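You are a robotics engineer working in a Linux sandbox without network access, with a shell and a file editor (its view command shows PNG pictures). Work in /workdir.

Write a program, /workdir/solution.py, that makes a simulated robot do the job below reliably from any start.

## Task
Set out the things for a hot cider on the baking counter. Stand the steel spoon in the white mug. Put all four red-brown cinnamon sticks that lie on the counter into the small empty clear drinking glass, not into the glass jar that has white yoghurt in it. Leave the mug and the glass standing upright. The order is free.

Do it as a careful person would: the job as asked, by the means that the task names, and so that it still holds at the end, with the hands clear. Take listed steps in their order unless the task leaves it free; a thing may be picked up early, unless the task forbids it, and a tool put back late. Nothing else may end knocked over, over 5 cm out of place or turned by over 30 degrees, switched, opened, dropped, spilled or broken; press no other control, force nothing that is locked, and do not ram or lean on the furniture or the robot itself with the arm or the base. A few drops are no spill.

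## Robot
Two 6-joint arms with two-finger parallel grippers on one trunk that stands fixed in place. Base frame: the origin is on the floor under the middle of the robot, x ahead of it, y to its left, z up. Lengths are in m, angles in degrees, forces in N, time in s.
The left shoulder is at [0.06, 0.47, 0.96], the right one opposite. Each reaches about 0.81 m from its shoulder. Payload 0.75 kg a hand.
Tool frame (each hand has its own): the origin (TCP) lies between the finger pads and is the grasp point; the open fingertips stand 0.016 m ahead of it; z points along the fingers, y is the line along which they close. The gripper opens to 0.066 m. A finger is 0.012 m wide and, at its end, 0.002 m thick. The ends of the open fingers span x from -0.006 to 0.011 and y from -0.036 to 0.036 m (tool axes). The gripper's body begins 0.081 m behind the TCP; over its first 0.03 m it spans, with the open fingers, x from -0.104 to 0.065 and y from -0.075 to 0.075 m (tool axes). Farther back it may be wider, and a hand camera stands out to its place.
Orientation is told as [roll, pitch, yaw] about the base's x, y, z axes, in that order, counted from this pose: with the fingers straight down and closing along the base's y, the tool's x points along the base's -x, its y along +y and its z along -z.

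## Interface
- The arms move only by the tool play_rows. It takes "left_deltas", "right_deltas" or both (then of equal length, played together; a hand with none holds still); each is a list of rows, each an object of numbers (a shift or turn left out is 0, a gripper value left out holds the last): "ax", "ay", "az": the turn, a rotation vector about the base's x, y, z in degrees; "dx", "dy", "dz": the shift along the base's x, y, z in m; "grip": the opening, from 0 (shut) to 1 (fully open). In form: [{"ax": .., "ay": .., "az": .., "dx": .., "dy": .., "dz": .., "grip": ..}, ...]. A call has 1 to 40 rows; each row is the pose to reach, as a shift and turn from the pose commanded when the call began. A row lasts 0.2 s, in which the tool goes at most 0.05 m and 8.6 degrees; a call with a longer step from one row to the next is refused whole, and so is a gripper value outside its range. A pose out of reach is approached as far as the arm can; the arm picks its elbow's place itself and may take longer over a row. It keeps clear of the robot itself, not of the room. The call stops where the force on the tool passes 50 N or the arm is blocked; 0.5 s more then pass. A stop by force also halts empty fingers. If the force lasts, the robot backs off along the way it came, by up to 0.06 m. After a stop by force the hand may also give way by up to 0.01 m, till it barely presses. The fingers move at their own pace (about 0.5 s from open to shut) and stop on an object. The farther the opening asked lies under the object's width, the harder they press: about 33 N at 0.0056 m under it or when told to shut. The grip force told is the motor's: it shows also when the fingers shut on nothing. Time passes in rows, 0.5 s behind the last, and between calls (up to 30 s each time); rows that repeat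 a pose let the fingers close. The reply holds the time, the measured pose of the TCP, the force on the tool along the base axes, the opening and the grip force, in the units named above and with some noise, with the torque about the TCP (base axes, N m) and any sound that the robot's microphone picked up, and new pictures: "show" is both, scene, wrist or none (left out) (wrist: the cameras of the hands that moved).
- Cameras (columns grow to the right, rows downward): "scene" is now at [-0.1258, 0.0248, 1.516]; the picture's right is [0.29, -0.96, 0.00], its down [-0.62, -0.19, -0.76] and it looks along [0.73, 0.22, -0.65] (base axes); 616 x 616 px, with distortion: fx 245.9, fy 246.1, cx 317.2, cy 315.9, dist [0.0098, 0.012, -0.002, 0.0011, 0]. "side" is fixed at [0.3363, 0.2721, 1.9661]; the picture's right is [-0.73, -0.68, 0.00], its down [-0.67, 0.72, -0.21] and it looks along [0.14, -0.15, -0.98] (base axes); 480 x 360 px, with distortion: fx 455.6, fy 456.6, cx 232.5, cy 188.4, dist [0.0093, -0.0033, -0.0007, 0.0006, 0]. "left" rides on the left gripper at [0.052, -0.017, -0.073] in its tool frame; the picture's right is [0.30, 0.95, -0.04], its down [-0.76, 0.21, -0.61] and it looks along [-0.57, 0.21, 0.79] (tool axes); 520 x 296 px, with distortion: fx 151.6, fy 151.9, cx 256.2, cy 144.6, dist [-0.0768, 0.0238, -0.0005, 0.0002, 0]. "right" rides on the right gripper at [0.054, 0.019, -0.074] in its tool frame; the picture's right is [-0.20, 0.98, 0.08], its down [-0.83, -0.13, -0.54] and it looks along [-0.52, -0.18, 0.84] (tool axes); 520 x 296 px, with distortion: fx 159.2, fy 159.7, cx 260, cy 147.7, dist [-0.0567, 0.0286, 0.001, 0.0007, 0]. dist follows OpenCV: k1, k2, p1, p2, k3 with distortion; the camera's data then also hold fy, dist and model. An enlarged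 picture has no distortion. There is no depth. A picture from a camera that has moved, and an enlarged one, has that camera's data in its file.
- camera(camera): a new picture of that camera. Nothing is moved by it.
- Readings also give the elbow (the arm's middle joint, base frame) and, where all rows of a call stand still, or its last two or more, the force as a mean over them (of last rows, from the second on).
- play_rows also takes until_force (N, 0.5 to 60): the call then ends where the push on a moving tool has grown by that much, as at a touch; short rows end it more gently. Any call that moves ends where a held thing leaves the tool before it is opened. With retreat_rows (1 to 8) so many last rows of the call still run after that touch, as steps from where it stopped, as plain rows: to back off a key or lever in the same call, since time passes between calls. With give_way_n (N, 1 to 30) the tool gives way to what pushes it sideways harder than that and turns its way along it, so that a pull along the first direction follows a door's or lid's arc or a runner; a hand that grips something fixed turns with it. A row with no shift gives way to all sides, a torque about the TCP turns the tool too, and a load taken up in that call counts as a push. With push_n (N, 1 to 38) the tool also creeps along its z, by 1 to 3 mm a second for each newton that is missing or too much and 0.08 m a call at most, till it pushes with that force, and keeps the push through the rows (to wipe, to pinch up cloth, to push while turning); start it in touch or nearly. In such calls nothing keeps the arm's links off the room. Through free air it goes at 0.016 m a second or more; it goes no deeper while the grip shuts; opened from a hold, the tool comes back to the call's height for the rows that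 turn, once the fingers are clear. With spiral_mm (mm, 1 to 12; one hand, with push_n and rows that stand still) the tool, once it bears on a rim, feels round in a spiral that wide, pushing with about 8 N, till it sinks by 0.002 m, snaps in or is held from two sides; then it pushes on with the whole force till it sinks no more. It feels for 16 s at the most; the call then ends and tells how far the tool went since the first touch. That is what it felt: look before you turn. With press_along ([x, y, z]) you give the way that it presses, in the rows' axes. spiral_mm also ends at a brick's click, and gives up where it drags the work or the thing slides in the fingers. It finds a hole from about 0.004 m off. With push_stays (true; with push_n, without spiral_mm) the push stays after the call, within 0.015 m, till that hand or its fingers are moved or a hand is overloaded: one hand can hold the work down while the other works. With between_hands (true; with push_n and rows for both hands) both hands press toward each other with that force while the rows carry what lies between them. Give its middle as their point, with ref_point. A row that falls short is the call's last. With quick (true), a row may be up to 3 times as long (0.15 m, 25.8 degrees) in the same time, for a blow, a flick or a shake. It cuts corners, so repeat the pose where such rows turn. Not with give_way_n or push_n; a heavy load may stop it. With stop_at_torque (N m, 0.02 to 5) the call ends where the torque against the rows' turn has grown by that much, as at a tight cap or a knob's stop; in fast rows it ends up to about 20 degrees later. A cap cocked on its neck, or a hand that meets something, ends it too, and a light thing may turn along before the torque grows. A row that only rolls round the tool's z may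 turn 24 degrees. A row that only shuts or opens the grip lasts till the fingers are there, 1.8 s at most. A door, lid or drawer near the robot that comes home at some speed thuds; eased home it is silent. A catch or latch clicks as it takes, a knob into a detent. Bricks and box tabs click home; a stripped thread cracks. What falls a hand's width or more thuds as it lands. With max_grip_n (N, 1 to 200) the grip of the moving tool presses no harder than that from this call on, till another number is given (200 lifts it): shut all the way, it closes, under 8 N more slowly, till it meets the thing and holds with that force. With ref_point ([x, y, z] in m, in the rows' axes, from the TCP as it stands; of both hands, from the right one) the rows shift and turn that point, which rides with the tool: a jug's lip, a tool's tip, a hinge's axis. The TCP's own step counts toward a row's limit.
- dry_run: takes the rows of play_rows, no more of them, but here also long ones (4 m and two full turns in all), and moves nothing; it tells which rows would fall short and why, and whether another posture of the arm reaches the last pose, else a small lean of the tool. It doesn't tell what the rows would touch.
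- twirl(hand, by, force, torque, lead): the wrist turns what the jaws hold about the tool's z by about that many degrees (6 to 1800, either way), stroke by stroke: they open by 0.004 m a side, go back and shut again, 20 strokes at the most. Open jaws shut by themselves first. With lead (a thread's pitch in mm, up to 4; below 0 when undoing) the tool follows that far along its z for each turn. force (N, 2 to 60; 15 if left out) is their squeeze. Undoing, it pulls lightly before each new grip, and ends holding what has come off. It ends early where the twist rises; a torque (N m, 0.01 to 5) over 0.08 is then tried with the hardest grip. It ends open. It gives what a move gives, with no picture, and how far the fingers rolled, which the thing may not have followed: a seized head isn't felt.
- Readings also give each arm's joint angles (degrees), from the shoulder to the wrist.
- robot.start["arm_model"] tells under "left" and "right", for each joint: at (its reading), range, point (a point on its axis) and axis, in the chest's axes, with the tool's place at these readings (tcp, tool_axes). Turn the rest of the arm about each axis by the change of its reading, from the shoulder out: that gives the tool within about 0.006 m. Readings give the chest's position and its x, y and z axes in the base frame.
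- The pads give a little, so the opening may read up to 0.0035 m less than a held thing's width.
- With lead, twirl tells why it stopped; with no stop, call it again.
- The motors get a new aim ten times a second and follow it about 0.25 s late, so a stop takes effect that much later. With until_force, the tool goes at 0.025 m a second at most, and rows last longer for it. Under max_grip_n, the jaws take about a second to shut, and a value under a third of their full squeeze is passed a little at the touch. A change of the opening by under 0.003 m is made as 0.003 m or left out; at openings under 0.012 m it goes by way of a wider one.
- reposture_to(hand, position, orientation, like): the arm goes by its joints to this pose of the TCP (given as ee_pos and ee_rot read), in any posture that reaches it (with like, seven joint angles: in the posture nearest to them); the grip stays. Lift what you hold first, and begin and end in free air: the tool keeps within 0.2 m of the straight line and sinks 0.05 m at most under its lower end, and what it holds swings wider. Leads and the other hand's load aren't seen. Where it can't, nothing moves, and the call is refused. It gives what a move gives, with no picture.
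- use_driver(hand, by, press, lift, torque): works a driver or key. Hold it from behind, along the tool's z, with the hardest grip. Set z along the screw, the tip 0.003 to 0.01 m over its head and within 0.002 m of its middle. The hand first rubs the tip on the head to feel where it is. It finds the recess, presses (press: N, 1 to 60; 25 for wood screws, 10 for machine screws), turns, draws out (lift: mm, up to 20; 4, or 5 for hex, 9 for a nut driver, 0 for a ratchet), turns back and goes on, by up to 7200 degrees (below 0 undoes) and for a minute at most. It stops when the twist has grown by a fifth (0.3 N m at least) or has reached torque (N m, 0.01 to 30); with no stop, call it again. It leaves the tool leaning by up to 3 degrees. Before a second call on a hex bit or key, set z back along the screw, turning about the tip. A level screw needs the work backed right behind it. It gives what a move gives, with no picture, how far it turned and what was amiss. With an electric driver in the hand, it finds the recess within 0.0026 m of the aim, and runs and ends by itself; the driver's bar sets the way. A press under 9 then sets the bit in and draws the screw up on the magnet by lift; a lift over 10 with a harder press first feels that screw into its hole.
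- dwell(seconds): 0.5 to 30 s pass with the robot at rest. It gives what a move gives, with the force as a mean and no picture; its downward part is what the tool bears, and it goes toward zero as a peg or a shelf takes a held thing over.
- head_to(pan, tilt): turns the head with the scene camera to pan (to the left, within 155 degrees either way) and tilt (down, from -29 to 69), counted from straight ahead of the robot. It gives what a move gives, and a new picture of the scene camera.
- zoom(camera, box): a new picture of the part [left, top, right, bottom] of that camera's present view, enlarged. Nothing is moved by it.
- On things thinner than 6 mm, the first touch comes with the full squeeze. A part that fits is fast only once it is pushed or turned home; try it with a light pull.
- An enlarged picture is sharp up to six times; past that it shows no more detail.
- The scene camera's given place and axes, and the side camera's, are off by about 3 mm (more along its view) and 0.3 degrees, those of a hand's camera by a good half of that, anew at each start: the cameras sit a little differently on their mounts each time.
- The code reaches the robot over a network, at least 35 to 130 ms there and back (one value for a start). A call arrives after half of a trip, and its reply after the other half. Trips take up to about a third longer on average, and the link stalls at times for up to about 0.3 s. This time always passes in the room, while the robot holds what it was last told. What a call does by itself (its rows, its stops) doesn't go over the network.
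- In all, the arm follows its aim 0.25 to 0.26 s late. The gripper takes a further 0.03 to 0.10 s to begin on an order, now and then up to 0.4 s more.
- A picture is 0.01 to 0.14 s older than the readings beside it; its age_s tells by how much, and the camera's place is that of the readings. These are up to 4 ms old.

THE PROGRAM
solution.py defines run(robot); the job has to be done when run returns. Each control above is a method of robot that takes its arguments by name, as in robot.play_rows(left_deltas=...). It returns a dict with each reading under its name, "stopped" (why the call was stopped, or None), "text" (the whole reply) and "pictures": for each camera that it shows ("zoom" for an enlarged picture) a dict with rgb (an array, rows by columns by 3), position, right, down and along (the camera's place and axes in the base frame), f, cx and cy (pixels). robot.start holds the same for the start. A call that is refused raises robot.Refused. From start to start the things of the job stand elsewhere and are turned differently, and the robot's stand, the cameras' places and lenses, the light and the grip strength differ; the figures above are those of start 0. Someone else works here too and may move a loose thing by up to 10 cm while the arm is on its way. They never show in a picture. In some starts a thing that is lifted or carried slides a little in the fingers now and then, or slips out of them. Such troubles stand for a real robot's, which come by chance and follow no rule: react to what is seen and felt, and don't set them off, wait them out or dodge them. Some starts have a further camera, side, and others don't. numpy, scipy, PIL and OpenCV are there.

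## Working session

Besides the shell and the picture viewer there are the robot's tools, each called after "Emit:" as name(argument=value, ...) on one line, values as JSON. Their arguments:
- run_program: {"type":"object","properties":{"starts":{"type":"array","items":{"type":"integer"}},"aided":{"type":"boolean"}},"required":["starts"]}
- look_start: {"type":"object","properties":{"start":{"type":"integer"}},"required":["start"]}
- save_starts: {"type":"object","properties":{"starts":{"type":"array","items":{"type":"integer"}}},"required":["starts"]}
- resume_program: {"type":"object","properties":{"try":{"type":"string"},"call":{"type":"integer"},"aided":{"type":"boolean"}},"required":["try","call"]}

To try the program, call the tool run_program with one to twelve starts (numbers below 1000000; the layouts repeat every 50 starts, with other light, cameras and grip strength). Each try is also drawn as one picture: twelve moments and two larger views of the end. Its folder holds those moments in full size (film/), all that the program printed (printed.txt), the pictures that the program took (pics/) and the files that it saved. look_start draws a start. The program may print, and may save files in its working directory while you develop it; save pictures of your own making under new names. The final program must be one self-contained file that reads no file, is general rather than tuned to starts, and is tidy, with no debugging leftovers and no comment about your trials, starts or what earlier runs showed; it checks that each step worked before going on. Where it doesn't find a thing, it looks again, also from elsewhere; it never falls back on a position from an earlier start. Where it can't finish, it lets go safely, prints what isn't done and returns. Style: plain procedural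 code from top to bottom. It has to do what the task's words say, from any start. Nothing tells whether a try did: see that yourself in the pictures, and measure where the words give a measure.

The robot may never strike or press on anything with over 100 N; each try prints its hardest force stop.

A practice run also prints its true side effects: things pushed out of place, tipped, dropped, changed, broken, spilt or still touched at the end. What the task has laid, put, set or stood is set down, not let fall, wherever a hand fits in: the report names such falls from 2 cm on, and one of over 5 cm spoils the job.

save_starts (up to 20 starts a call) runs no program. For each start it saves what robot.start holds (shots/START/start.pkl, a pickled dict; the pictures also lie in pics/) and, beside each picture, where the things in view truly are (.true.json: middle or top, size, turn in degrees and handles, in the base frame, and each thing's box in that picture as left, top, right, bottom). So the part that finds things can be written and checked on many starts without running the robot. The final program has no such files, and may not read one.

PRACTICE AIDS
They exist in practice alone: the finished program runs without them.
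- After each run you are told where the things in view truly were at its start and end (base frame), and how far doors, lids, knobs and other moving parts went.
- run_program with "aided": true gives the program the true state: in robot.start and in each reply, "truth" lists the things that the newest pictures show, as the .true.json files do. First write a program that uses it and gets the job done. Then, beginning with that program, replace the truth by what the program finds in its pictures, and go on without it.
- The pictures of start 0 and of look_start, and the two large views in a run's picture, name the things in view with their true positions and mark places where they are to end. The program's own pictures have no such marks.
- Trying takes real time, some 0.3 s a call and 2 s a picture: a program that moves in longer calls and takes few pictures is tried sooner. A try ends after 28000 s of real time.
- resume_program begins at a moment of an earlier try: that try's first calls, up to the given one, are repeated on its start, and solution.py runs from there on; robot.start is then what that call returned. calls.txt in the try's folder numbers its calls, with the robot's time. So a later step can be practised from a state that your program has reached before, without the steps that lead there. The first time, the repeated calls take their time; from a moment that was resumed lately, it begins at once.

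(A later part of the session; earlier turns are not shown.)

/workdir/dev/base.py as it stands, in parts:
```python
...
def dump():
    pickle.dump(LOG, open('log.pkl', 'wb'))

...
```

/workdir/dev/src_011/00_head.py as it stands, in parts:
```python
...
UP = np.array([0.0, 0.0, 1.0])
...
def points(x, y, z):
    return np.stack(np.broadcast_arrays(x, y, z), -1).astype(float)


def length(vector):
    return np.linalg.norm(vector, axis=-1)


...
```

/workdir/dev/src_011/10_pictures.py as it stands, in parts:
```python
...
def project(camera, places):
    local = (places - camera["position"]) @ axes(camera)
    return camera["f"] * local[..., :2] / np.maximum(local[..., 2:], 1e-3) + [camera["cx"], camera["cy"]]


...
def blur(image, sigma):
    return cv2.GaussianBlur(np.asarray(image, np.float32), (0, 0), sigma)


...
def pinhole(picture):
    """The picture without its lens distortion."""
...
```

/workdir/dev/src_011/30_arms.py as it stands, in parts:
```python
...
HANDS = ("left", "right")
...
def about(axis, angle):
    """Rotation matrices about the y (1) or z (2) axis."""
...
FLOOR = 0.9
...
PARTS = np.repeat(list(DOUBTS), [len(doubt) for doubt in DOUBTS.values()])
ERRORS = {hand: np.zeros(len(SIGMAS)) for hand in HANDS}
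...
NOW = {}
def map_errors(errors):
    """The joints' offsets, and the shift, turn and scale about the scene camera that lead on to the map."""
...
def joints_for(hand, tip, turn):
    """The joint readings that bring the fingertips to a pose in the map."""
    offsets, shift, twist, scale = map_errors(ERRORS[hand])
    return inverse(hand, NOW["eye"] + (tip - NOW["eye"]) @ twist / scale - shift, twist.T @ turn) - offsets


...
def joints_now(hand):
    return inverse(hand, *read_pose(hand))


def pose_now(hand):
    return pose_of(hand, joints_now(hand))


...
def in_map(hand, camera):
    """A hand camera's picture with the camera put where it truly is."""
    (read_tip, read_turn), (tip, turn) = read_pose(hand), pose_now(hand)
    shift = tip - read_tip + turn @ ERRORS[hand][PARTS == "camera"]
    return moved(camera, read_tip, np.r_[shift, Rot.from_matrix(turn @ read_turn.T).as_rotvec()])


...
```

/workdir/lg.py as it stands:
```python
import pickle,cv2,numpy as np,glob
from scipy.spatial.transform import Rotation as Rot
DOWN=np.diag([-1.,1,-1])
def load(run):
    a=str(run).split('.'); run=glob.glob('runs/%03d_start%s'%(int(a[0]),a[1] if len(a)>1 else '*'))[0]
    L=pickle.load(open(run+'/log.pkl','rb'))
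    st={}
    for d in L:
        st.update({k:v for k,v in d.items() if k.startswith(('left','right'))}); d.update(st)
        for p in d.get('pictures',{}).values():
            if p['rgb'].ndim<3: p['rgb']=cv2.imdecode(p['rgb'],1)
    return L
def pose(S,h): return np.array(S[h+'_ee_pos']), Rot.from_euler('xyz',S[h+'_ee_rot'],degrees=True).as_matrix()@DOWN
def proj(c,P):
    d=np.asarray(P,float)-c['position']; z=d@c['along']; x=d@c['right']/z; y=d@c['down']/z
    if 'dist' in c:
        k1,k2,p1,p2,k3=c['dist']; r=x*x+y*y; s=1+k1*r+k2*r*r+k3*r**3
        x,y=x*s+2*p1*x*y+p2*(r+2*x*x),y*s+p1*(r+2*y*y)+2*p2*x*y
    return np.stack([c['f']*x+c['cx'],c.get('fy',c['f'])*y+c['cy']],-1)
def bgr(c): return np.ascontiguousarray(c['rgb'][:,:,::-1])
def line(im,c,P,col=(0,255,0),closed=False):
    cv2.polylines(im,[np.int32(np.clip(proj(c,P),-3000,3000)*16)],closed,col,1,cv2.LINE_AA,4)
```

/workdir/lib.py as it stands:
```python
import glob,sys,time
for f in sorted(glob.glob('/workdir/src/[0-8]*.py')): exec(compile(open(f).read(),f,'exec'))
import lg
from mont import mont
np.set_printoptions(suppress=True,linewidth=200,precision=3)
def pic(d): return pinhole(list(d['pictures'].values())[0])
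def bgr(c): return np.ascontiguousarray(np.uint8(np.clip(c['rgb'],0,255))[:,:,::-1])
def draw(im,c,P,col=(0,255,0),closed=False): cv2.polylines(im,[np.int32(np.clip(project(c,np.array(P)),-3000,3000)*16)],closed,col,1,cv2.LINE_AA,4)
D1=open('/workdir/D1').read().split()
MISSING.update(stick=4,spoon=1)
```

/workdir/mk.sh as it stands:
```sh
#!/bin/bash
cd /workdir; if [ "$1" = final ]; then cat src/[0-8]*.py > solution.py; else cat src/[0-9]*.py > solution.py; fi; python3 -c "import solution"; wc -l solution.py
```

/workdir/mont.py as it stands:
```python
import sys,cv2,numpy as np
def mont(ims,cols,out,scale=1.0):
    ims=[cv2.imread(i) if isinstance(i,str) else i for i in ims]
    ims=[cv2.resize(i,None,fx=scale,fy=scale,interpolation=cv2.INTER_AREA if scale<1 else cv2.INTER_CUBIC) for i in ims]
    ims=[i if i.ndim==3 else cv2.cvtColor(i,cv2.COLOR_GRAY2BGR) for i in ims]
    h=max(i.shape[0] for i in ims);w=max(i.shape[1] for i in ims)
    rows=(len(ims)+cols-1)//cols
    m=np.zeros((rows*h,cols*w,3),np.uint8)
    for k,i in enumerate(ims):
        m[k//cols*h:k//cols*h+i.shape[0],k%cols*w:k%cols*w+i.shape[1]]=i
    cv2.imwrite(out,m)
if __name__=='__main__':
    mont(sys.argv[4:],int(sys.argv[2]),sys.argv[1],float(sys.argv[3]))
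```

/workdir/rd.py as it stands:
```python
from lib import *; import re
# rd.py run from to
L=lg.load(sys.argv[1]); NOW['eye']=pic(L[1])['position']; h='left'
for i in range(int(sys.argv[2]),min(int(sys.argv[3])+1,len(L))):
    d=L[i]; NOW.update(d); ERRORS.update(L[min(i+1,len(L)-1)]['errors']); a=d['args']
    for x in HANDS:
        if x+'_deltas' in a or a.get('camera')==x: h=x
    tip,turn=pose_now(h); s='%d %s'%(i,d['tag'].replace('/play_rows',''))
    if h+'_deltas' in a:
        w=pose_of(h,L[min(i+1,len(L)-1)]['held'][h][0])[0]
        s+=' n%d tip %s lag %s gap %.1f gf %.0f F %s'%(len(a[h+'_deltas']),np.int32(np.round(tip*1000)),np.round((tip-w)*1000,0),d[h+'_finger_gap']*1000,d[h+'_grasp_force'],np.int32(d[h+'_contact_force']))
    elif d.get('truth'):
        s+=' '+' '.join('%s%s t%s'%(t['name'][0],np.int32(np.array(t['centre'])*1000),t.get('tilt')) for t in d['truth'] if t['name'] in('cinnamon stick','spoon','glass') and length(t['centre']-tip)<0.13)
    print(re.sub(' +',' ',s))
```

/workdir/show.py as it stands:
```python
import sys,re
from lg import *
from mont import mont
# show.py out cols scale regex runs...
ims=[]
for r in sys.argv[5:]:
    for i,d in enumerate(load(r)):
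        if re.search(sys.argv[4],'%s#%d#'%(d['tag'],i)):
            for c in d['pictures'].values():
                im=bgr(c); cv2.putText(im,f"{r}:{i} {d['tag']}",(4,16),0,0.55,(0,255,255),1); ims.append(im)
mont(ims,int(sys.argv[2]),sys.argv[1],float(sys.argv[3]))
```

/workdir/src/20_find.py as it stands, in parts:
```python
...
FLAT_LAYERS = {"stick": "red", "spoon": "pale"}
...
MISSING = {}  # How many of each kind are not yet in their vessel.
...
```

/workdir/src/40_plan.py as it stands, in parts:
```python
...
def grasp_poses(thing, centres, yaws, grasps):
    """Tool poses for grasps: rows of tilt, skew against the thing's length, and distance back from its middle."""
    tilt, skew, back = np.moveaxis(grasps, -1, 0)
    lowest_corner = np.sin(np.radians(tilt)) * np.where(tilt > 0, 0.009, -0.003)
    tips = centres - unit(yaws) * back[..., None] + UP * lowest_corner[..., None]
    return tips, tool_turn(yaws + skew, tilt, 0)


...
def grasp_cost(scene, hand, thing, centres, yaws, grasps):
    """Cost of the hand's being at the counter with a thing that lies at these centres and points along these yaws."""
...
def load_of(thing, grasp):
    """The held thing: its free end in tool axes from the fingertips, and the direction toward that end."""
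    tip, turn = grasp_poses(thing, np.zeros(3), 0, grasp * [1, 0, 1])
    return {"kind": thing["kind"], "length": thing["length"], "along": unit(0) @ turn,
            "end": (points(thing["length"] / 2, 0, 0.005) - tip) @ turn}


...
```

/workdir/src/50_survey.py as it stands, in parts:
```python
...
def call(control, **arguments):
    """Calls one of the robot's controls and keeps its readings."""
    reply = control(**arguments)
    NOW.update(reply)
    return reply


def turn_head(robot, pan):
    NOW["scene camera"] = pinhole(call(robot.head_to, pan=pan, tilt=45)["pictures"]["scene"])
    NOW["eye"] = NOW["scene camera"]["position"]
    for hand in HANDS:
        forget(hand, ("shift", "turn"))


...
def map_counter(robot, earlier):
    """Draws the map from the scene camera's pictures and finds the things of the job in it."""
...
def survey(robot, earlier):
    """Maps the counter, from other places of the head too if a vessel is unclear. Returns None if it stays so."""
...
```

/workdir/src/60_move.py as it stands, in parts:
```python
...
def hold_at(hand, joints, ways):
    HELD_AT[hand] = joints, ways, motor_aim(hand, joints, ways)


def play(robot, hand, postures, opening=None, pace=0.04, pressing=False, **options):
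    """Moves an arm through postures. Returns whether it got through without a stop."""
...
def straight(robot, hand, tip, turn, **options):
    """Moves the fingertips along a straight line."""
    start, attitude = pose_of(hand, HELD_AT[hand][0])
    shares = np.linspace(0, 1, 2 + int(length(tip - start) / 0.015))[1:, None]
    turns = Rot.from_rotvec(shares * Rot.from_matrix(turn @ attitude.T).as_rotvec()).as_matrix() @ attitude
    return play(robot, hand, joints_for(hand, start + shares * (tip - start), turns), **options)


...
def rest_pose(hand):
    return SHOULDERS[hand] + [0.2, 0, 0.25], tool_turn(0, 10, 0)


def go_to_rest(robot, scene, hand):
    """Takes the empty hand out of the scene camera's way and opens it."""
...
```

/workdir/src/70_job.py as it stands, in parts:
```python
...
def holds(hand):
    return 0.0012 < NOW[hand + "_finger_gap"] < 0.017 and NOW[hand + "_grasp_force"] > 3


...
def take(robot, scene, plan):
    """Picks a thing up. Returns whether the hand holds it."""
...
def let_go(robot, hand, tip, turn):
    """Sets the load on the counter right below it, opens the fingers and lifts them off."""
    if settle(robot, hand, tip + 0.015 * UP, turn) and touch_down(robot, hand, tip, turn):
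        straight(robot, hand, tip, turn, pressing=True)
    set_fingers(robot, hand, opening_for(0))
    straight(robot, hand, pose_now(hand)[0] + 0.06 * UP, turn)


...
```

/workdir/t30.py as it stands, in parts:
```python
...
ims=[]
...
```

```bash
cd /workdir; cat > t38.py <<'E'
from lib import *; import re,pickle
# error of the held thing against the vessel at the hover: ahead, left, up (mm), lean error
for r in sys.argv[1:]:
    L=lg.load(r); NOW['eye']=pic(L[1])['position']; o=''; n=0; V={}
    for i,d in enumerate(L):
        NOW.update(d); ERRORS.update(L[min(i+1,len(L)-1)]['errors'])
        if 'scene' in d['pictures']: NOW['eye']=d['pictures']['scene']['position']
        for t in d.get('truth',[]):
            if t['name'] in('glass','mug') and abs(t['centre'][1])<0.5: V[t['name']]=t
        for t in d.get('trace',[]):
            if t[0]=='take': load=load_of(t[1][2]['thing'],t[1][2]['grasp']); h=t[1][2]['hand']; gr=t[1][2]['grasp']
            if t[0]=='plan_spots': ves,plan=t[1][0],t[1][2]; new=True
        if d['tag'].startswith('put/seems_moved/zoom') and new and n<6:
            new=False; n+=1; tip,turn=pose_now(h); sc=map_errors(ERRORS[h])[3]
            c=tip+turn@(load['end']-load['along']*load['length']/2)
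            T=[t for t in d['truth'] if t['name']==('spoon' if load['kind']=='spoon' else 'cinnamon stick')]
            if not T: continue
            t=min(T,key=lambda t:length(t['centre']-c)); v=V[ves['kind']]
            e=sc*(np.array(t['centre'])-[*v['centre'][:2],v['foot_top_z'][0]])-(c-ves['centre']); e=e@about(2,plan['bearing'])*1000
            ft=np.degrees(np.arccos((turn@np.cross(load['along'],[0,1,0]))[2]))
            o+=' %s%d/%d[%.0f %.0f %.0f t%.0f]'%(load['kind'][1],gr[0],plan['tilt'],*e,t['tilt']-ft)
            if n==1: o=' cam%s len %.0f/%.0f'%(np.round(ERRORS[h][PARTS=='camera']*1e3,1),load['length']/sc*1e3,max(t['size'])*1e3)+str(t['size'])+o
    print(r,o)
E
python3 t38.py 13.{50,52,54,56,59,62,64,66} 12.{0,3,14}
```

```text
13.50  cam[-0.4  0.8 -2.3] len 75/75[0.075, 0.012, 0.011] t45/45[-0 1 3 t0] t45/45[2 -0 -2 t0] t45/45[-1 -1 -1 t-1] t38/40[2 -1 2 t-0] p35/65[-1 21 -1 t0]
13.52  cam[ 0.2  0.4 -3.1] len 72/73[0.073, 0.011, 0.01] t45/35[5 -1 -4 t2] t45/35[1 -1 -1 t-1] t38/40[1 -2 -1 t-1] t45/35[3 -0 -0 t0] p5/85[7 -18 7 t0]
13.54  cam[ 1.5 -0.7 -1.4] len 71/71[0.071, 0.011, 0.01] t38/55[-1 1 -0 t-1] t45/50[3 -1 -4 t1] t45/50[1 -1 -4 t-1] t45/50[1 1 -3 t-1] p25/65[2 20 -1 t0]
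13.56  cam[-2.6  1.4  2.2] len 65/67[0.067, 0.01, 0.01] t45/45[1 0 42 t0] t45/45[0 1 0 t-0] t45/45[0 1 -0 t-0] t45/45[1 0 1 t-0] p25/65[9 17 1 t0]
13.59  cam[-0.5 -0.1 -2.1] len 69/70[0.07, 0.011, 0.01] t45/40[5 1 0 t5] t45/45[6 1 5 t1] t38/45[-0 0 0 t0] t45/45[3 -0 -0 t0]
13.62  cam[-0.7  0.4  0.6] len 72/73[0.073, 0.012, 0.01] t45/30[-0 0 -5 t-1] t45/30[1 0 1 t-1] t45/30[0 -1 -3 t-0] t45/30[0 -1 -2 t-0] p25/65[-3 -15 0 t0]
13.64  cam[ 0.4  1.8 -1.6] len 66/67[0.067, 0.011, 0.01] t38/55[5 -1 1 t-0] t38/55[4 -1 0 t-0] t45/55[6 -1 -3 t2]
13.66  cam[-0.6 -0.7  0.2] len 74/75[0.075, 0.012, 0.011] t45/50[1 1 1 t-0] t45/55[-1 1 1 t0] t45/55[4 0 -1 t-0] t45/55[-1 0 1 t0] p25/65[-17 -6 -0 t0]
12.0 
12.3 
12.14 /workdir/t38.py:22: DeprecationWarning: Conversion of an array with ndim > 0 to a scalar is deprecated, and will error in future. Ensure you extract a single element from your array before performing this operation. (Deprecated NumPy 1.25.)
  if n==1: o=' cam%s len %.0f/%.0f'%(np.round(ERRORS[h][PARTS=='camera']*1e3,1),load['length']/sc*1e3,max(t['size'])*1e3)+str(t['size'])+o
```

```bash
cd /workdir; cat > t39.py <<'E'
from lib import *; import re,pickle
out=[]
for r in sys.argv[1:]:
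    L=lg.load(r); NOW['eye']=pic(L[1])['position']; V={}; n=0
    for i,d in enumerate(L):
        NOW.update(d); ERRORS.update(L[min(i+1,len(L)-1)]['errors'])
        if 'scene' in d['pictures']: NOW['eye']=np.array(d['pictures']['scene']['position'])
        for t in d.get('truth',[]):
            if t['name'] in('glass','mug') and abs(t['centre'][1])<0.5: V[t['name']]=t
        for t in d.get('trace',[]):
            if t[0]=='take': load=load_of(t[1][2]['thing'],t[1][2]['grasp']); h=t[1][2]['hand']; gr=t[1][2]['grasp']
            if t[0]=='plan_spots' and load['kind']=='stick' and n<8:
                ves,plan=t[1][0],t[1][2]; tip,turn=pose_now(h); sc=map_errors(ERRORS[h])[3]; n+=1
                c=tip+turn@(load['end']-load['along']*load['length']/2)
                T=[t for t in d['truth'] if t['name']=='cinnamon stick']
                t=min(T,key=lambda t:length(t['centre']-c)); v=V[ves['kind']]
                e=sc*(np.array(t['centre'])-[*v['centre'][:2],v['foot_top_z'][0]])-(c-ves['centre']); e=e@about(2,plan['bearing'])*1000
                ft=np.degrees(np.arccos((turn@np.cross(load['along'],[0,1,0]))[2]))
                out.append(dict(run=r,i=i,hand=h,load=load,tip=tip,turn=turn,full=in_map(h,pic(L[i-1])),zoom=in_map(h,pic(d)),e=e,dt=t['tilt']-ft,grasp=gr,tilt=plan['tilt']))
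    del L
pickle.dump(out,open('dev/loads.pkl','wb'))
E
python3 t39.py 13.{50,52,54,56,59,62,64,66} 12.{0,3,14}; cat > t40.py <<'E'
from lib import *; import pickle
D=pickle.load(open('dev/loads.pkl','rb')); ims=[]
for o in D[:40]:
    c=o['full']; im=bgr(c); P=o['tip']+o['turn']@o['load']['end']; face=o['turn']@np.cross(o['load']['along'],[0,1,0]); y=o['turn'][:,1]
    u,v=np.int32(project(c,P)); S=4
    im=cv2.resize(im[v-35:v+25,u-18:u+18],None,fx=S,fy=S,interpolation=cv2.INTER_CUBIC)
    c2=dict(c,f=c['f']*S,cx=(c['cx']-u+18+0.5)*S-0.5,cy=(c['cy']-v+35+0.5)*S-0.5)
    for Q in (P,P-o['turn']@o['load']['along']*o['load']['length']): draw(im,c2,[Q+0.005*(a*face+b*y) for a,b in((1,1),(1,-1),(-1,-1),(-1,1))],closed=True)
    cv2.putText(im,'%s %.0f t%.0f'%(o['run'],o['e'][0],o['dt']),(2,232),0,0.45,(0,255,255),1); ims.append(im)
mont(ims,10,'v/a.png')
E
python3 t40.py
```

```text
(no output)
```

View /workdir/v/a.png

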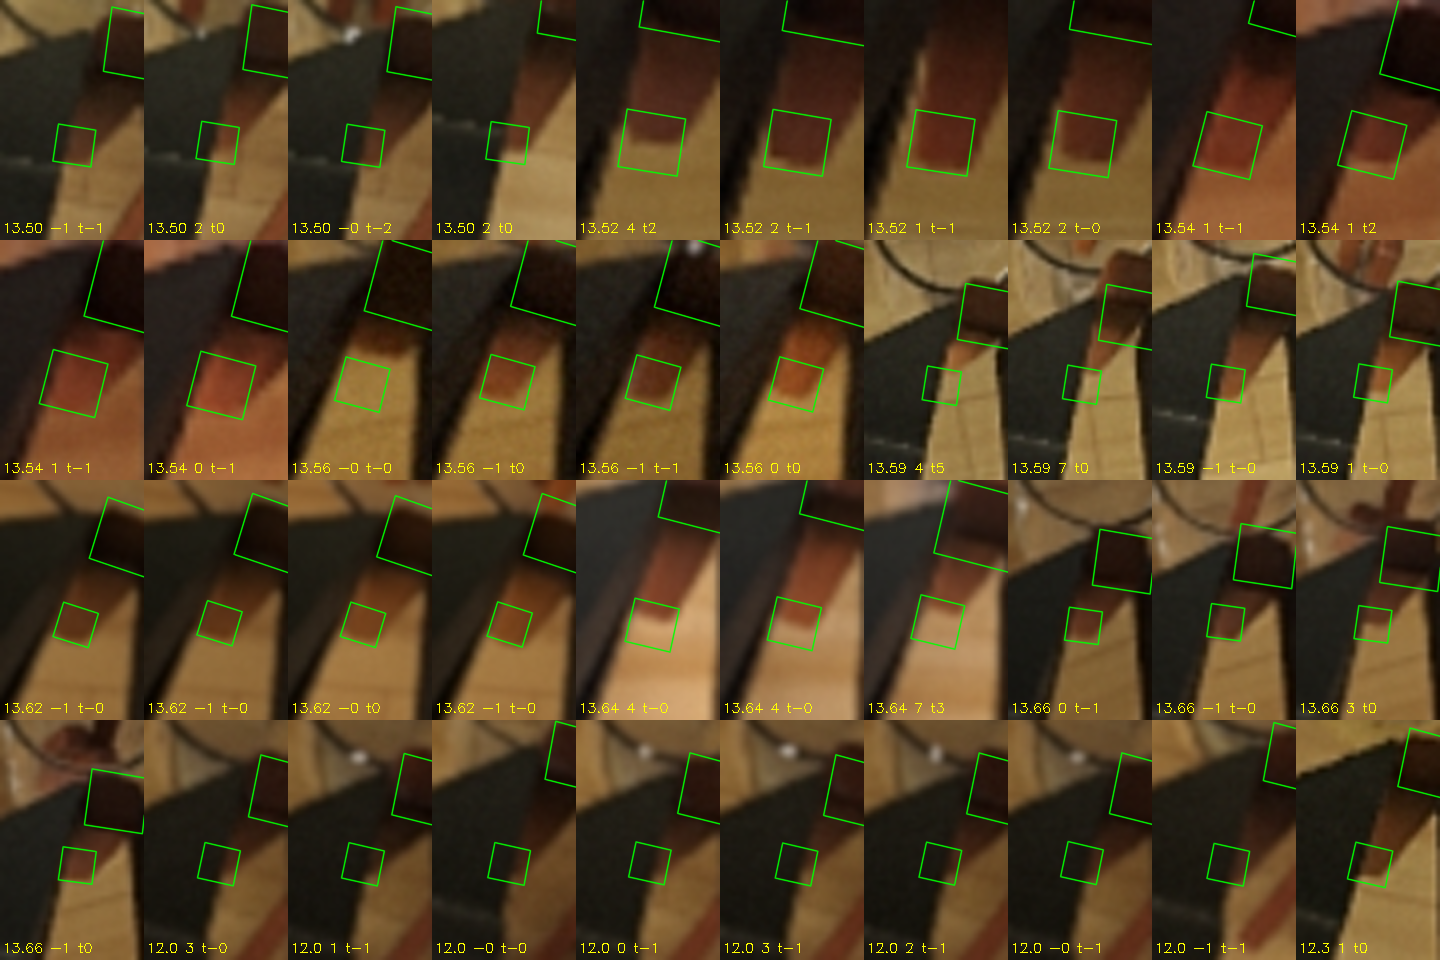

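```bash
cd /workdir; python3 rd.py 13.59 150 160; python3 rd.py 13.59 168 180; grep -E 'STOP|SOUND|learn True \([^,]*\)' runs/013_start59/trace.txt | cut -c1-250; python3 rd.py 13.56 11 23; python3 show.py v/a.png 3 0.8 '#(153|162|171|188|197|216)#' 13.59; grep -h STOPPED runs/01*/trace.txt | cut -c1-200 | head -20
```

```text
150 take/travel n24 tip [ 375 -263 960] lag [0. 0. 0.] gap 30.9 gf 0 F [-12 -6 -2]
151 take/cameraright s[ 380 -241 897] t0
152 take/settle n1 tip [ 378 -260 944] lag [0. 0. 0.] gap 30.9 gf 0 F [3 0 5]
153 take/cameraright s[ 380 -241 897] t0
154 take/settle n2 tip [ 378 -260 917] lag [0. 0. 0.] gap 30.9 gf 0 F [2 0 6]
155 take/touch_down n2 tip [ 379 -261 902] lag [ 2. -0. 4.] gap 31.7 gf 2 F [ 4 -1 22]
156 take/set_fingers n3 tip [ 377 -260 902] lag [0. 1. 5.] gap 9.9 gf 33 F [-3 -1 14]
157 take/straight n6 tip [ 376 -262 959] lag [0. 0. 0.] gap 9.9 gf 33 F [ -1 0 -10]
158 put/travel n40 tip [ 432 -186 1082] lag [0. 0. 0.] gap 0.0 gf 26 F [-2 0 -2]
159 go_to_rest/travel n24 tip [ 261 -470 1222] lag [0. 0. 0.] gap 0.0 gf 26 F [ 1 0 -9]
160 go_to_rest/set_fingers n3 tip [ 261 -470 1222] lag [0. 0. 0.] gap 65.8 gf 0 F [0 0 2]
168 take/travel n24 tip [ 334 -264 962] lag [0. 0. 0.] gap 27.8 gf 0 F [2 0 7]
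169 take/cameraright s[ 359 -256 897] t0
170 take/settle n2 tip [ 334 -264 944] lag [0. 0. 0.] gap 27.8 gf 0 F [0 0 6]
171 take/cameraright s[ 359 -256 897] t0
172 take/settle n2 tip [ 337 -266 918] lag [0. 0. 0.] gap 27.8 gf 0 F [0 1 6]
173 take/touch_down n2 tip [ 337 -264 904] lag [ 1. -0. 5.] gap 28.1 gf 0 F [-5 -2 18]
174 take/set_fingers n3 tip [ 341 -266 904] lag [ 4. -1. 5.] gap 9.6 gf 34 F [ 5 1 13]
175 take/straight n6 tip [ 336 -264 963] lag [0. 0. 0.] gap 0.0 gf 7 F [ 0 -1 -10]
176 go_to_rest/travel n24 tip [ 335 -264 963] lag [0. 0. 0.] gap 0.0 gf 26 F [-2 0 -2]
177 go_to_rest/straight n4 tip [ 328 -268 1023] lag [0. 0. 0.] gap 0.0 gf 26 F [ 1 0 -10]
178 go_to_rest/travel n24 tip [ 260 -472 1212] lag [0. 0. 0.] gap 0.0 gf 26 F [ -7 1 -15]
179 go_to_rest/set_fingers n3 tip [ 260 -472 1212] lag [-0. -0. -0.] gap 65.8 gf 0 F [1 0 1]
180 survey/zoomscene 
16 learn True (-0.0274)
52 learn True (0.2452)
87 learn True (-0.4485)
121 learn True (-0.5457)
155 learn True (0.5667)
158 STOPPED put/travel/play_rows stopped in row 8 (right hand): the held thing left the tool; the commanded pose is now the measured one
173 learn True (-0.3033)
176 STOPPED go_to_rest/travel/play_rows stopped in row 1 (right hand): the held thing left the tool; the commanded pose is now the measured one
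11 take/travel n24 tip [378 146 965] lag [0. 0. 0.] gap 28.1 gf 0 F [-7 16 -1]
12 take/cameraleft c[381 259 907] t0 c[394 153 907] t0
13 take/settle n2 tip [381 144 947] lag [0. 0. 0.] gap 28.1 gf 0 F [-3 4 3]
14 take/cameraleft c[381 259 907] t0 c[362 128 907] t0
15 take/settle n2 tip [374 138 922] lag [0. 0. 0.] gap 28.1 gf 0 F [ 1 -4 5]
16 take/touch_down n2 tip [373 138 906] lag [-0. -1. 5.] gap 28.4 gf 1 F [ 0 -6 12]
17 take/straight n1 tip [372 139 906] lag [-1. 0. -0.] gap 28.1 gf 0 F [ 1 -3 -7]
18 take/set_fingers n3 tip [372 138 907] lag [-2. -1. 0.] gap 8.8 gf 13 F [ 2 -6 0]
19 take/straight n4 tip [372 138 964] lag [0. 0. 0.] gap 8.8 gf 14 F [ 0 1 -9]
20 put/travel n40 tip [ 492 83 1069] lag [119. -56. 105.] gap 8.8 gf 14 F [ 2 -4 -5]
21 put/travel n2 tip [ 492 83 1069] lag [0. 0. 0.] gap 8.8 gf 14 F [ 1 -3 -6]
22 put/look_into_glass/cameraleft c[ 486 78 1092] t90
23 put/look_into_glass/zoomleft c[ 486 78 1092] t90
158 STOPPED put/travel/play_rows stopped in row 8 (right hand): the held thing left the tool; the commanded pose is now the measured one
176 STOPPED go_to_rest/travel/play_rows stopped in row 1 (right hand): the held thing left the tool; the commanded pose is now the measured one
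```

View /workdir/v/a.png

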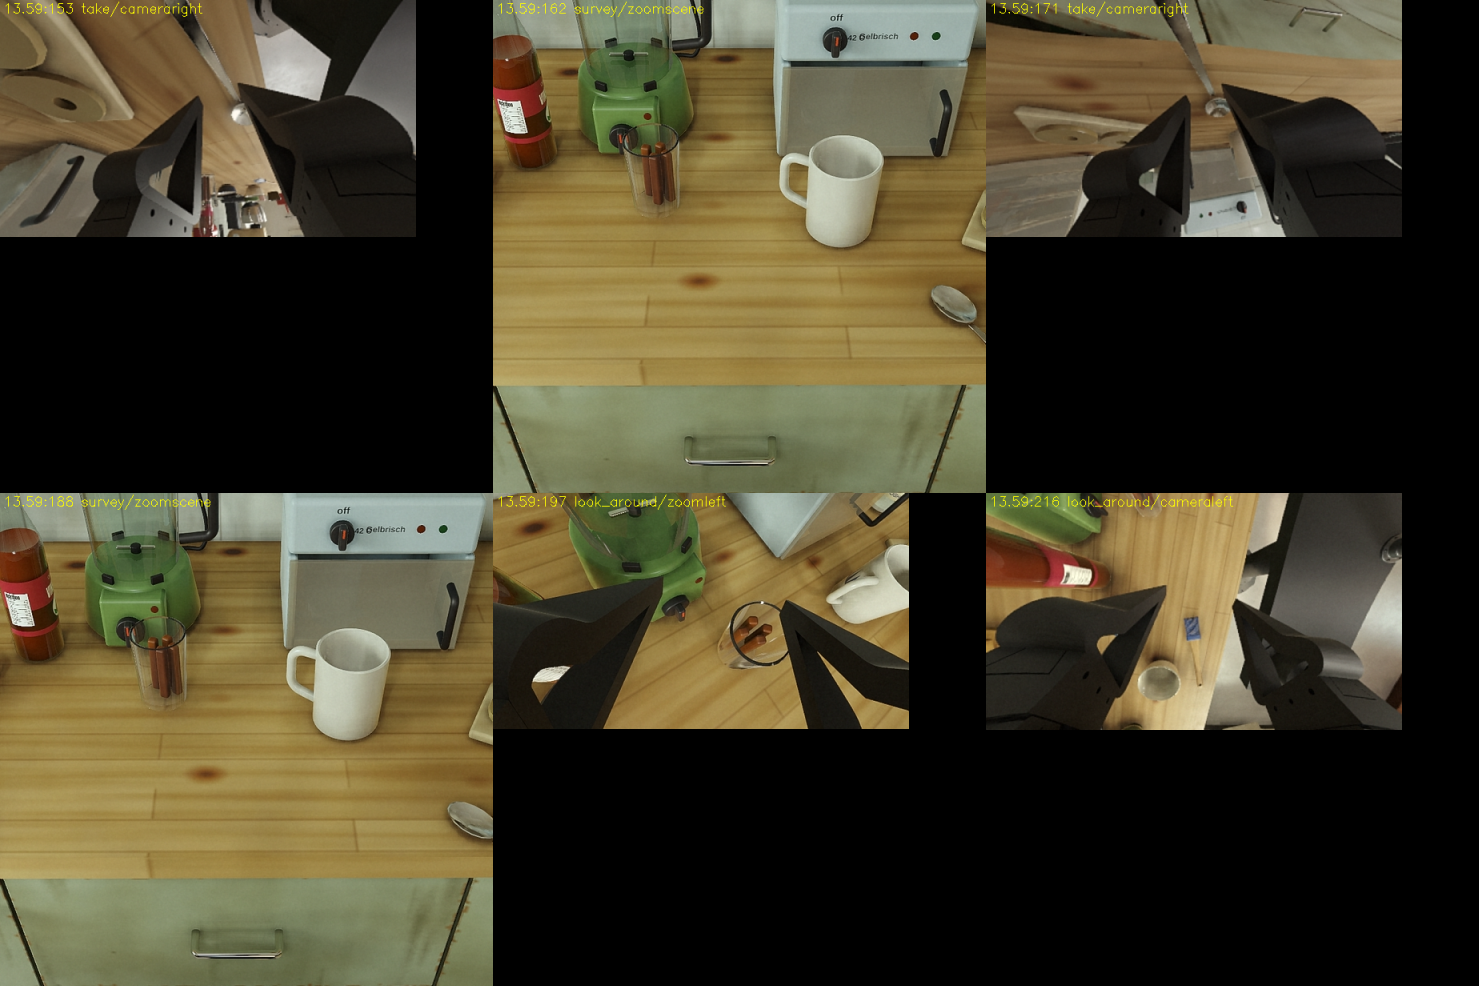

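```bash
cd /workdir; cat > src/95_test.py <<'E'
def _run(robot):
    NOW.update(robot.start); MISSING.update(stick=4, spoon=1); turn_head(robot, 0)
    for hand in HANDS:
        hold_at(hand, joints_now(hand), np.zeros(6)); play(robot, hand, [joints_for(hand, *rest_pose(hand))])
    scene = None; hand = 'right'
    def rel(o):
        r = call(robot.camera, camera=hand); T = [t for t in r['truth'] if t['name'] == 'spoon']
        if not T: o.append('?'); return
        tip, turn = pose_now(hand); sc = map_errors(ERRORS[hand])[3]
        e = (NOW['eye'] + sc * (np.array(T[0]['centre']) - NOW['eye']) - tip) @ turn * 1000; f = np.cross(load['along'], [0, 1, 0])
        o.append('%.1f:[%.0f %.1f t%.0f g%.1f]' % (r['t'] - t0, e @ load['along'], e @ f, T[0]['tilt'] - np.degrees(np.arccos(min(1,(turn @ f)[2]))), NOW[hand + '_finger_gap'] * 1000))
    for tilt in (15, 25, 5, 15, 25, 5, 35, 0):
        scene = survey(robot, scene)
        if not scene['spoon']: print('lost'); break
        thing = dict(scene['spoon'][0], misses=0); plan = dict(hand=hand, thing=thing, end=0, grasp=np.array([tilt, 0, 0.022])); load = load_of(thing, plan['grasp'])
        if grasp_cost(scene, hand, thing, thing['centre'], thing['yaw'], plan['grasp'][None])[0] > 15: continue
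        o = []; ok = take(robot, scene, plan); t0 = NOW['t']; rel(o)
        goal = grasp_poses(thing, points(0.43, -0.22, FLOOR), 75, plan['grasp'])
        for k in range(6):
            if not holds(hand): break
            straight(robot, hand, goal[0] + UP * (0.03 + 0.03 * (k % 2)), goal[1], pace=0.015); rel(o)
        print(tilt, ok, ' '.join(o))
        if holds(hand): let_go(robot, hand, *goal)
        go_to_rest(robot, scene, hand)
E
./mk.sh; python3 -c "
import lg
L=lg.load('13.59')
print([t for t in L[1]['truth'] if t['name'] in('spoon',)])"
```

```text
1344 solution.py
[{'name': 'spoon', 'centre': [0.38, -0.241, 0.897], 'size': [0.183, 0.037, 0.008], 'yaw': 94.0, 'tilt': 0, 'foot_top_z': [0.893, 0.901]}]
```

Emit:
run_program(starts=[59], aided=true)

```text
start 59: the program ran to its end; ended at 21 s after 13 calls; force stops 0; side effects: none; picture: runs/014_start59/film.png
truly, at the start (base frame, m): spoon middle [0.38, -0.241, 0.897], turned 94.0 degrees; mug middle [0.548, -0.097, 0.944], turned 67.0 degrees; cinnamon stick middle [0.362, -0.045, 0.898], turned -62.0 degrees; glass middle [0.581, 0.102, 0.941], turned 84.0 degrees; cinnamon stick middle [0.457, 0.08, 0.898], turned -162.0 degrees; cinnamon stick middle [0.393, 0.238, 0.898], turned -34.0 degrees; cinnamon stick middle [0.457, -0.039, 0.898], turned 109.0 degrees; yoghurt maker dial middle [0.661, -0.107, 1.065], turned to 0.0 degrees (shut 0.0, open 90.0); apple ring middle [0.535, -0.313, 0.909], turned 63.0 degrees; apple ring middle [0.502, -0.378, 0.909], turned 63.0 degrees; apple board middle [0.502, -0.378, 0.899], turned -117.0 degrees; pastry brush middle [0.416, 0.434, 0.898], turned -73.0 degrees
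truly, at the end (base frame, m): spoon middle [0.448, -0.193, 0.897], turned 92.0 degrees; mug middle [0.548, -0.097, 0.944], turned 67.0 degrees; cinnamon stick middle [0.362, -0.045, 0.898], turned -62.0 degrees; glass middle [0.581, 0.102, 0.941], turned 84.0 degrees; cinnamon stick middle [0.457, 0.08, 0.898], turned -162.0 degrees; cinnamon stick middle [0.393, 0.238, 0.898], turned -34.0 degrees; cinnamon stick middle [0.457, -0.039, 0.898], turned 109.0 degrees; apple ring middle [0.535, -0.313, 0.909], turned 63.0 degrees; apple ring middle [0.502, -0.378, 0.909], turned 63.0 degrees; apple board middle [0.502, -0.378, 0.899], turned -117.0 degrees; apple ring middle [0.469, -0.443, 0.909], turned 63.0 degrees; yoghurt maker door middle [0.664, -0.162, 0.966], turned to 0.0 degrees (shut 0.0, open 110.0); starter jar middle [0.679, -0.375, 0.933], turned -138.0 degrees; yoghurt maker dial middle [0.661, -0.107, 1.065], turned to 0.0 degrees (shut 0.0, open 90.0); pastry brush middle [0.416, 0.434, 0.898], turned -73.0 degrees; fruit dryer dial middle [0.618, -0.547, 1.095], turned to 0.0 degrees (shut 0.0, open 90.0)
truly, parts that move: yoghurt maker dial turns from 0 (shut) to 90 (open) degrees: 0 at the start, 0 to 0 on the way, 0 at the end; fruit dryer dial turns from 0 (shut) to 90 (open) degrees: 0 at the start, 0 to 0 on the way, 0 at the end; yoghurt maker door turns from 0 (shut) to 110 (open) degrees: 0 at the start, 0 to 0 on the way, 0 at the end
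Traceback (most recent call last):
  File "solution.py", line 1318, in run
    try: _run(_Robot(robot))
         ~~~~^^^^^^^^^^^^^^^
  File "solution.py", line 1337, in _run
    o = []; ok = take(robot, scene, plan); t0 = NOW['t']; rel(o)
                                                          ~~~^^^
  File "solution.py", line 1331, in rel
    o.append('%.1f:[%.0f %.1f t%.0f g%.1f]' % (r['t'] - t0, e @ load['along'], e @ f, T[0]['tilt'] - np.degrees(np.arccos(min(1,(turn @ f)[2]))), NOW[hand + '_finger_gap'] * 1000))
                                               ~^^^^^
KeyError: 't'
```

```bash
cd /workdir; sed -i "s/r\['t'\] - t0/NOW['t'] - t0/; s/for tilt in (15, 25, 5, 15, 25, 5, 35, 0)/for tilt in (15, 15, 25, 5, 15, 25, 5, 35, 0, 15)/" src/95_test.py; ./mk.sh
```

```text
1344 solution.py
```

Emit:
run_program(starts=[59], aided=true)

```text
start 59: the program ran to its end; ended at 422 s after 340 calls; force stops 0; side effects: none; picture: runs/015_start59/film.png
truly, at the start (base frame, m): spoon middle [0.38, -0.241, 0.897], turned 94.0 degrees; mug middle [0.548, -0.097, 0.944], turned 67.0 degrees; cinnamon stick middle [0.362, -0.045, 0.898], turned -62.0 degrees; glass middle [0.581, 0.102, 0.941], turned 84.0 degrees; cinnamon stick middle [0.457, 0.08, 0.898], turned -162.0 degrees; cinnamon stick middle [0.393, 0.238, 0.898], turned -34.0 degrees; cinnamon stick middle [0.457, -0.039, 0.898], turned 109.0 degrees; yoghurt maker dial middle [0.661, -0.107, 1.065], turned to 0.0 degrees (shut 0.0, open 90.0); apple ring middle [0.535, -0.313, 0.909], turned 63.0 degrees; apple ring middle [0.502, -0.378, 0.909], turned 63.0 degrees; apple board middle [0.502, -0.378, 0.899], turned -117.0 degrees; pastry brush middle [0.416, 0.434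, 0.898], turned -73.0 degrees
truly, at the end (base frame, m): spoon middle [0.438, -0.222, 0.897], turned 74.0 degrees; mug middle [0.548, -0.097, 0.944], turned 67.0 degrees; cinnamon stick middle [0.362, -0.045, 0.898], turned -62.0 degrees; glass middle [0.581, 0.102, 0.941], turned 84.0 degrees; cinnamon stick middle [0.457, 0.08, 0.898], turned -162.0 degrees; cinnamon stick middle [0.393, 0.238, 0.898], turned -34.0 degrees; cinnamon stick middle [0.457, -0.039, 0.898], turned 109.0 degrees; pastry brush middle [0.416, 0.434, 0.898], turned -73.0 degrees; apple ring middle [0.469, -0.443, 0.909], turned 63.0 degrees; fruit dryer dial middle [0.618, -0.547, 1.095], turned to 0.0 degrees (shut 0.0, open 90.0); flour bowl middle [0.498, 0.494, 0.918], turned 79.0 degrees; apple ring middle [0.502, -0.378, 0.909], turned 63.0 degrees; apple board middle [0.502, -0.378, 0.899], turned -117.0 degrees; apple ring middle [0.535, -0.313, 0.909], turned 63.0 degrees
truly, parts that move: yoghurt maker dial turns from 0 (shut) to 90 (open) degrees: 0 at the start, 0 to 0 on the way, 0 at the end; fruit dryer dial turns from 0 (shut) to 90 (open) degrees: 0 at the start, 0 to 0 on the way, 0 at the end; yoghurt maker door turns from 0 (shut) to 110 (open) degrees: 0 at the start, 0 to 0 on the way, 0 at the end; top pan drawer slides from 0 (shut) to 418 (open) mm: 0 at the start, 0 to 0 on the way, 0 at the end
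15 True 0.0:[22 -0.4 t-0 g9.9] 1.7:[22 -3.4 t5 g9.6] 3.2:[21 -2.1 t3 g9.6] 4.9:[21 -3.0 t5 g9.6] 6.5:[22 -3.0 t4 g9.6] 8.2:[22 -2.9 t5 g9.6] 9.7:[22 -2.8 t4 g9.6]
15 True 0.0:[23 -1.0 t-0 g9.9] 1.5:[23 -1.2 t1 g9.9] 3.3:[23 -0.7 t-0 g9.9] 5.1:[23 -1.4 t-0 g9.9] 6.8:[24 -0.2 t-0 g9.9] 8.5:[23 -1.7 t1 g9.9] 10.0:[23 -1.3 t1 g9.9]
25 True 0.0:[21 -2.7 t-0 g9.9] 1.6:[21 -2.7 t-0 g9.9] 3.2:[21 -2.4 t-0 g9.9] 4.7:[21 -2.9 t-0 g9.9] 6.3:[21 -2.0 t-0 g9.9] 7.8:[21 -2.7 t-0 g9.9] 9.5:[21 -2.5 t-0 g9.9]
5 True 0.0:[23 0.9 t-0 g9.6] 1.7:[22 -0.2 t-0 g9.6] 3.4:[23 0.2 t-0 g9.6] 5.2:[23 0.5 t-0 g9.6] 6.7:[23 0.6 t-0 g9.6] 8.2:[22 -0.6 t1 g9.6] 9.9:[22 0.2 t-0 g9.6]
15 True 0.0:[22 -1.6 t-0 g9.9] 1.7:[22 -2.1 t0 g9.9] 3.3:[23 -1.2 t-0 g9.9] 5.0:[22 -1.9 t1 g9.9] 6.7:[22 -1.6 t-0 g9.9] 8.4:[23 -2.2 t1 g9.9] 10.2:[22 -1.1 t1 g9.9]
25 True 0.0:[20 -3.7 t-0 g9.9] 1.5:[20 -3.3 t-0 g9.9] 3.0:[20 -3.0 t-0 g9.9] 4.5:[20 -4.1 t-0 g9.9] 6.1:[20 -3.9 t-0 g9.9] 7.6:[20 -4.4 t1 g9.9] 9.1:[20 -3.5 t-0 g9.9]
5 True 0.0:[22 -0.4 t1 g9.6] 1.6:[22 -0.8 t-0 g9.6] 3.1:[21 0.9 t1 g9.6] 4.6:[22 -0.9 t1 g9.6] 6.3:[22 -0.0 t-0 g9.6] 8.1:[22 -1.3 t-0 g9.6] 9.8:[21 0.1 t1 g9.6]
35 True 0.0:[20 -5.7 t-0 g9.9] 1.5:[20 -5.2 t1 g9.9] 3.0:[20 -5.1 t1 g9.9] 4.7:[19 -5.9 t1 g9.9] 6.3:[20 -5.1 t1 g9.9] 7.8:[20 -5.8 t1 g9.9] 9.3:[19 -4.6 t1 g9.9]
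0 False 0.0:[17 -53.3 t-0 g0.0]
15 True 0.0:[23 -2.2 t1 g9.9] 1.5:[23 -2.8 t1 g9.9] 3.0:[23 -3.5 t1 g9.9] 4.7:[23 -3.0 t1 g9.9] 6.2:[23 -2.9 t1 g9.9] 7.9:[23 -3.3 t1 g9.9] 9.6:[22 -2.7 t1 g9.9]
```

```bash
cd /workdir; grep -E 'take |STOP|SOUND' runs/015_start59/trace.txt | cut -c1-150; n=$(grep 'take False' runs/015_start59/trace.txt | tail -1 | cut -d' ' -f1); python3 rd.py 15.59 $((n-4)) $((n+3)); python3 rd.py 15.59 0 400 | grep 'take/set_fingers'; grep -h -B3 -A1 STOPPED runs/00[5-9]*/trace.txt | grep -E 'STOPPED' | cut -c1-140 | head -20;  grep -l STOPPED runs/0*/trace.txt
```

```text
18 take True
54 take True
89 take True
127 take True
162 take True
197 take True
232 take True
267 take True
302 STOPPED take/straight/play_rows stopped in row 6 (right hand): the held thing left the tool; the commanded pose is now the measured one
302 take False
320 take True
298 take/cameraright s[ 435 -224 897] t0
299 take/settle n2 tip [ 424 -244 914] lag [0. 0. 0.] gap 27.8 gf 0 F [3 2 6]
300 take/touch_down n2 tip [ 425 -242 900] lag [1. 1. 4.] gap 27.6 gf 0 F [ 7 3 18]
301 take/set_fingers n3 tip [ 426 -241 900] lag [2. 1. 5.] gap 9.6 gf 33 F [ 9 6 17]
302 take/straight n6 tip [ 426 -241 953] lag [0. 0. 0.] gap 0.0 gf 24 F [-2 -1 -1]
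303 cameraright s[ 434 -226 897] t0
304 go_to_rest/travel n24 tip [ 262 -470 1218] lag [0. 0. 0.] gap 0.0 gf 25 F [ 8 1 13]
305 go_to_rest/set_fingers n3 tip [ 262 -470 1218] lag [-0. -0. -0.] gap 65.8 gf 0 F [0 0 2]
17 take/set_fingers n3 tip [ 377 -260 903] lag [ 0. -0. 5.] gap 9.9 gf 33 F [ 0 0 12]
53 take/set_fingers n3 tip [ 428 -241 902] lag [-0. 1. 5.] gap 9.9 gf 33 F [ 5 3 13]
88 take/set_fingers n3 tip [ 428 -238 904] lag [1. 1. 5.] gap 9.9 gf 32 F [ 0 0 12]
126 take/set_fingers n3 tip [ 428 -243 901] lag [-0. 0. 5.] gap 9.6 gf 33 F [ 4 3 10]
161 take/set_fingers n3 tip [ 425 -247 902] lag [-0. 0. 5.] gap 9.9 gf 33 F [ 0 0 11]
196 take/set_fingers n3 tip [ 427 -237 904] lag [1. 2. 6.] gap 9.9 gf 33 F [ 3 0 13]
231 take/set_fingers n3 tip [ 425 -242 901] lag [-0. 1. 5.] gap 9.6 gf 33 F [ 1 2 13]
266 take/set_fingers n3 tip [ 424 -237 906] lag [-1. 2. 6.] gap 9.9 gf 33 F [ 0 -1 12]
301 take/set_fingers n3 tip [ 426 -241 900] lag [2. 1. 5.] gap 9.6 gf 33 F [ 9 6 17]
319 take/set_fingers n3 tip [ 422 -245 902] lag [0. 2. 5.] gap 9.9 gf 33 F [ 4 2 13]
107 STOPPED take/straight/play_rows stopped in row 6 (right hand): the held thing left the tool; the commanded pose is now the measured one
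runs/007_start8/trace.txt
runs/013_start59/trace.txt
runs/015_start59/trace.txt
```

```bash
cd /workdir; rm src/95_test.py; cat > t41.py <<'E'
from lib import *; import json,resource
from PIL import Image
def P(n,k='zoom'):
    f='runs/013_start61/pics/%03d_%s'%(n,k); d=json.load(open(f+'.json')); d['rgb']=np.array(Image.open(f+'.png').convert('RGB')); return d
class R:
    def __init__(s,n): s.n=n
    def zoom(s,**k): s.n+=1; return {'pictures':{'zoom':P(s.n-1)}}
print(P(104).keys())
import lib
ff=lib.find_flat
def g(v,k,a):
    cv2.imwrite('v/a.png',np.vstack([bgr(v),np.uint8(np.dstack([a,v['bare'],v['wood']])*255)])[::2,::2])
    n=(a&(v[FLAT_LAYERS[k]]-blur(v[FLAT_LAYERS[k]],12)>0.06))[::3,::3].sum(); t=time.time(); r=ff(v,k,a); print(k,n,len(r),time.time()-t,resource.getrusage(0).ru_maxrss//1000); return r
lib.find_flat=g
sc=None
for n in(104,110):
    NOW['scene camera']=pinhole(P(109,'scene')); NOW['eye']=np.array(P(n)['position'])
    sc=map_counter(R(n),sc); print([(sc[k]['centre'],sc[k]['size'],sc[k]['score']) for k in('glass','mug')],resource.getrusage(0).ru_maxrss//1000)
    if n==104: cv2.imwrite('v/b.png',np.hstack([bgr(sc[k]['picture']) for k in('glass','mug')]))
E
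python3 t41.py
```

```text
dict_keys(['position', 'right', 'down', 'along', 'f', 'cx', 'cy', 'age_s', 'rgb'])
stick 6407 2 0.4148447513580322 302
spoon 11567 1 1.7351195812225342 652
[(array([0.555, 0.116, 0.9  ]), array([0.031, 0.094]), np.float64(0.5842867493629456)), (array([ 0.574, -0.201,  0.9  ]), array([0.04 , 0.108]), np.float64(0.6899833083152771))] 652
stick 6120 2 0.3798856735229492 652
spoon 10103 1 1.9046363830566406 883
[(array([0.554, 0.112, 0.9  ]), array([0.031, 0.094]), np.float64(0.46158695220947266)), (array([ 0.573, -0.204,  0.9  ]), array([0.04 , 0.108]), np.float64(0.6823693513870239))] 883
```

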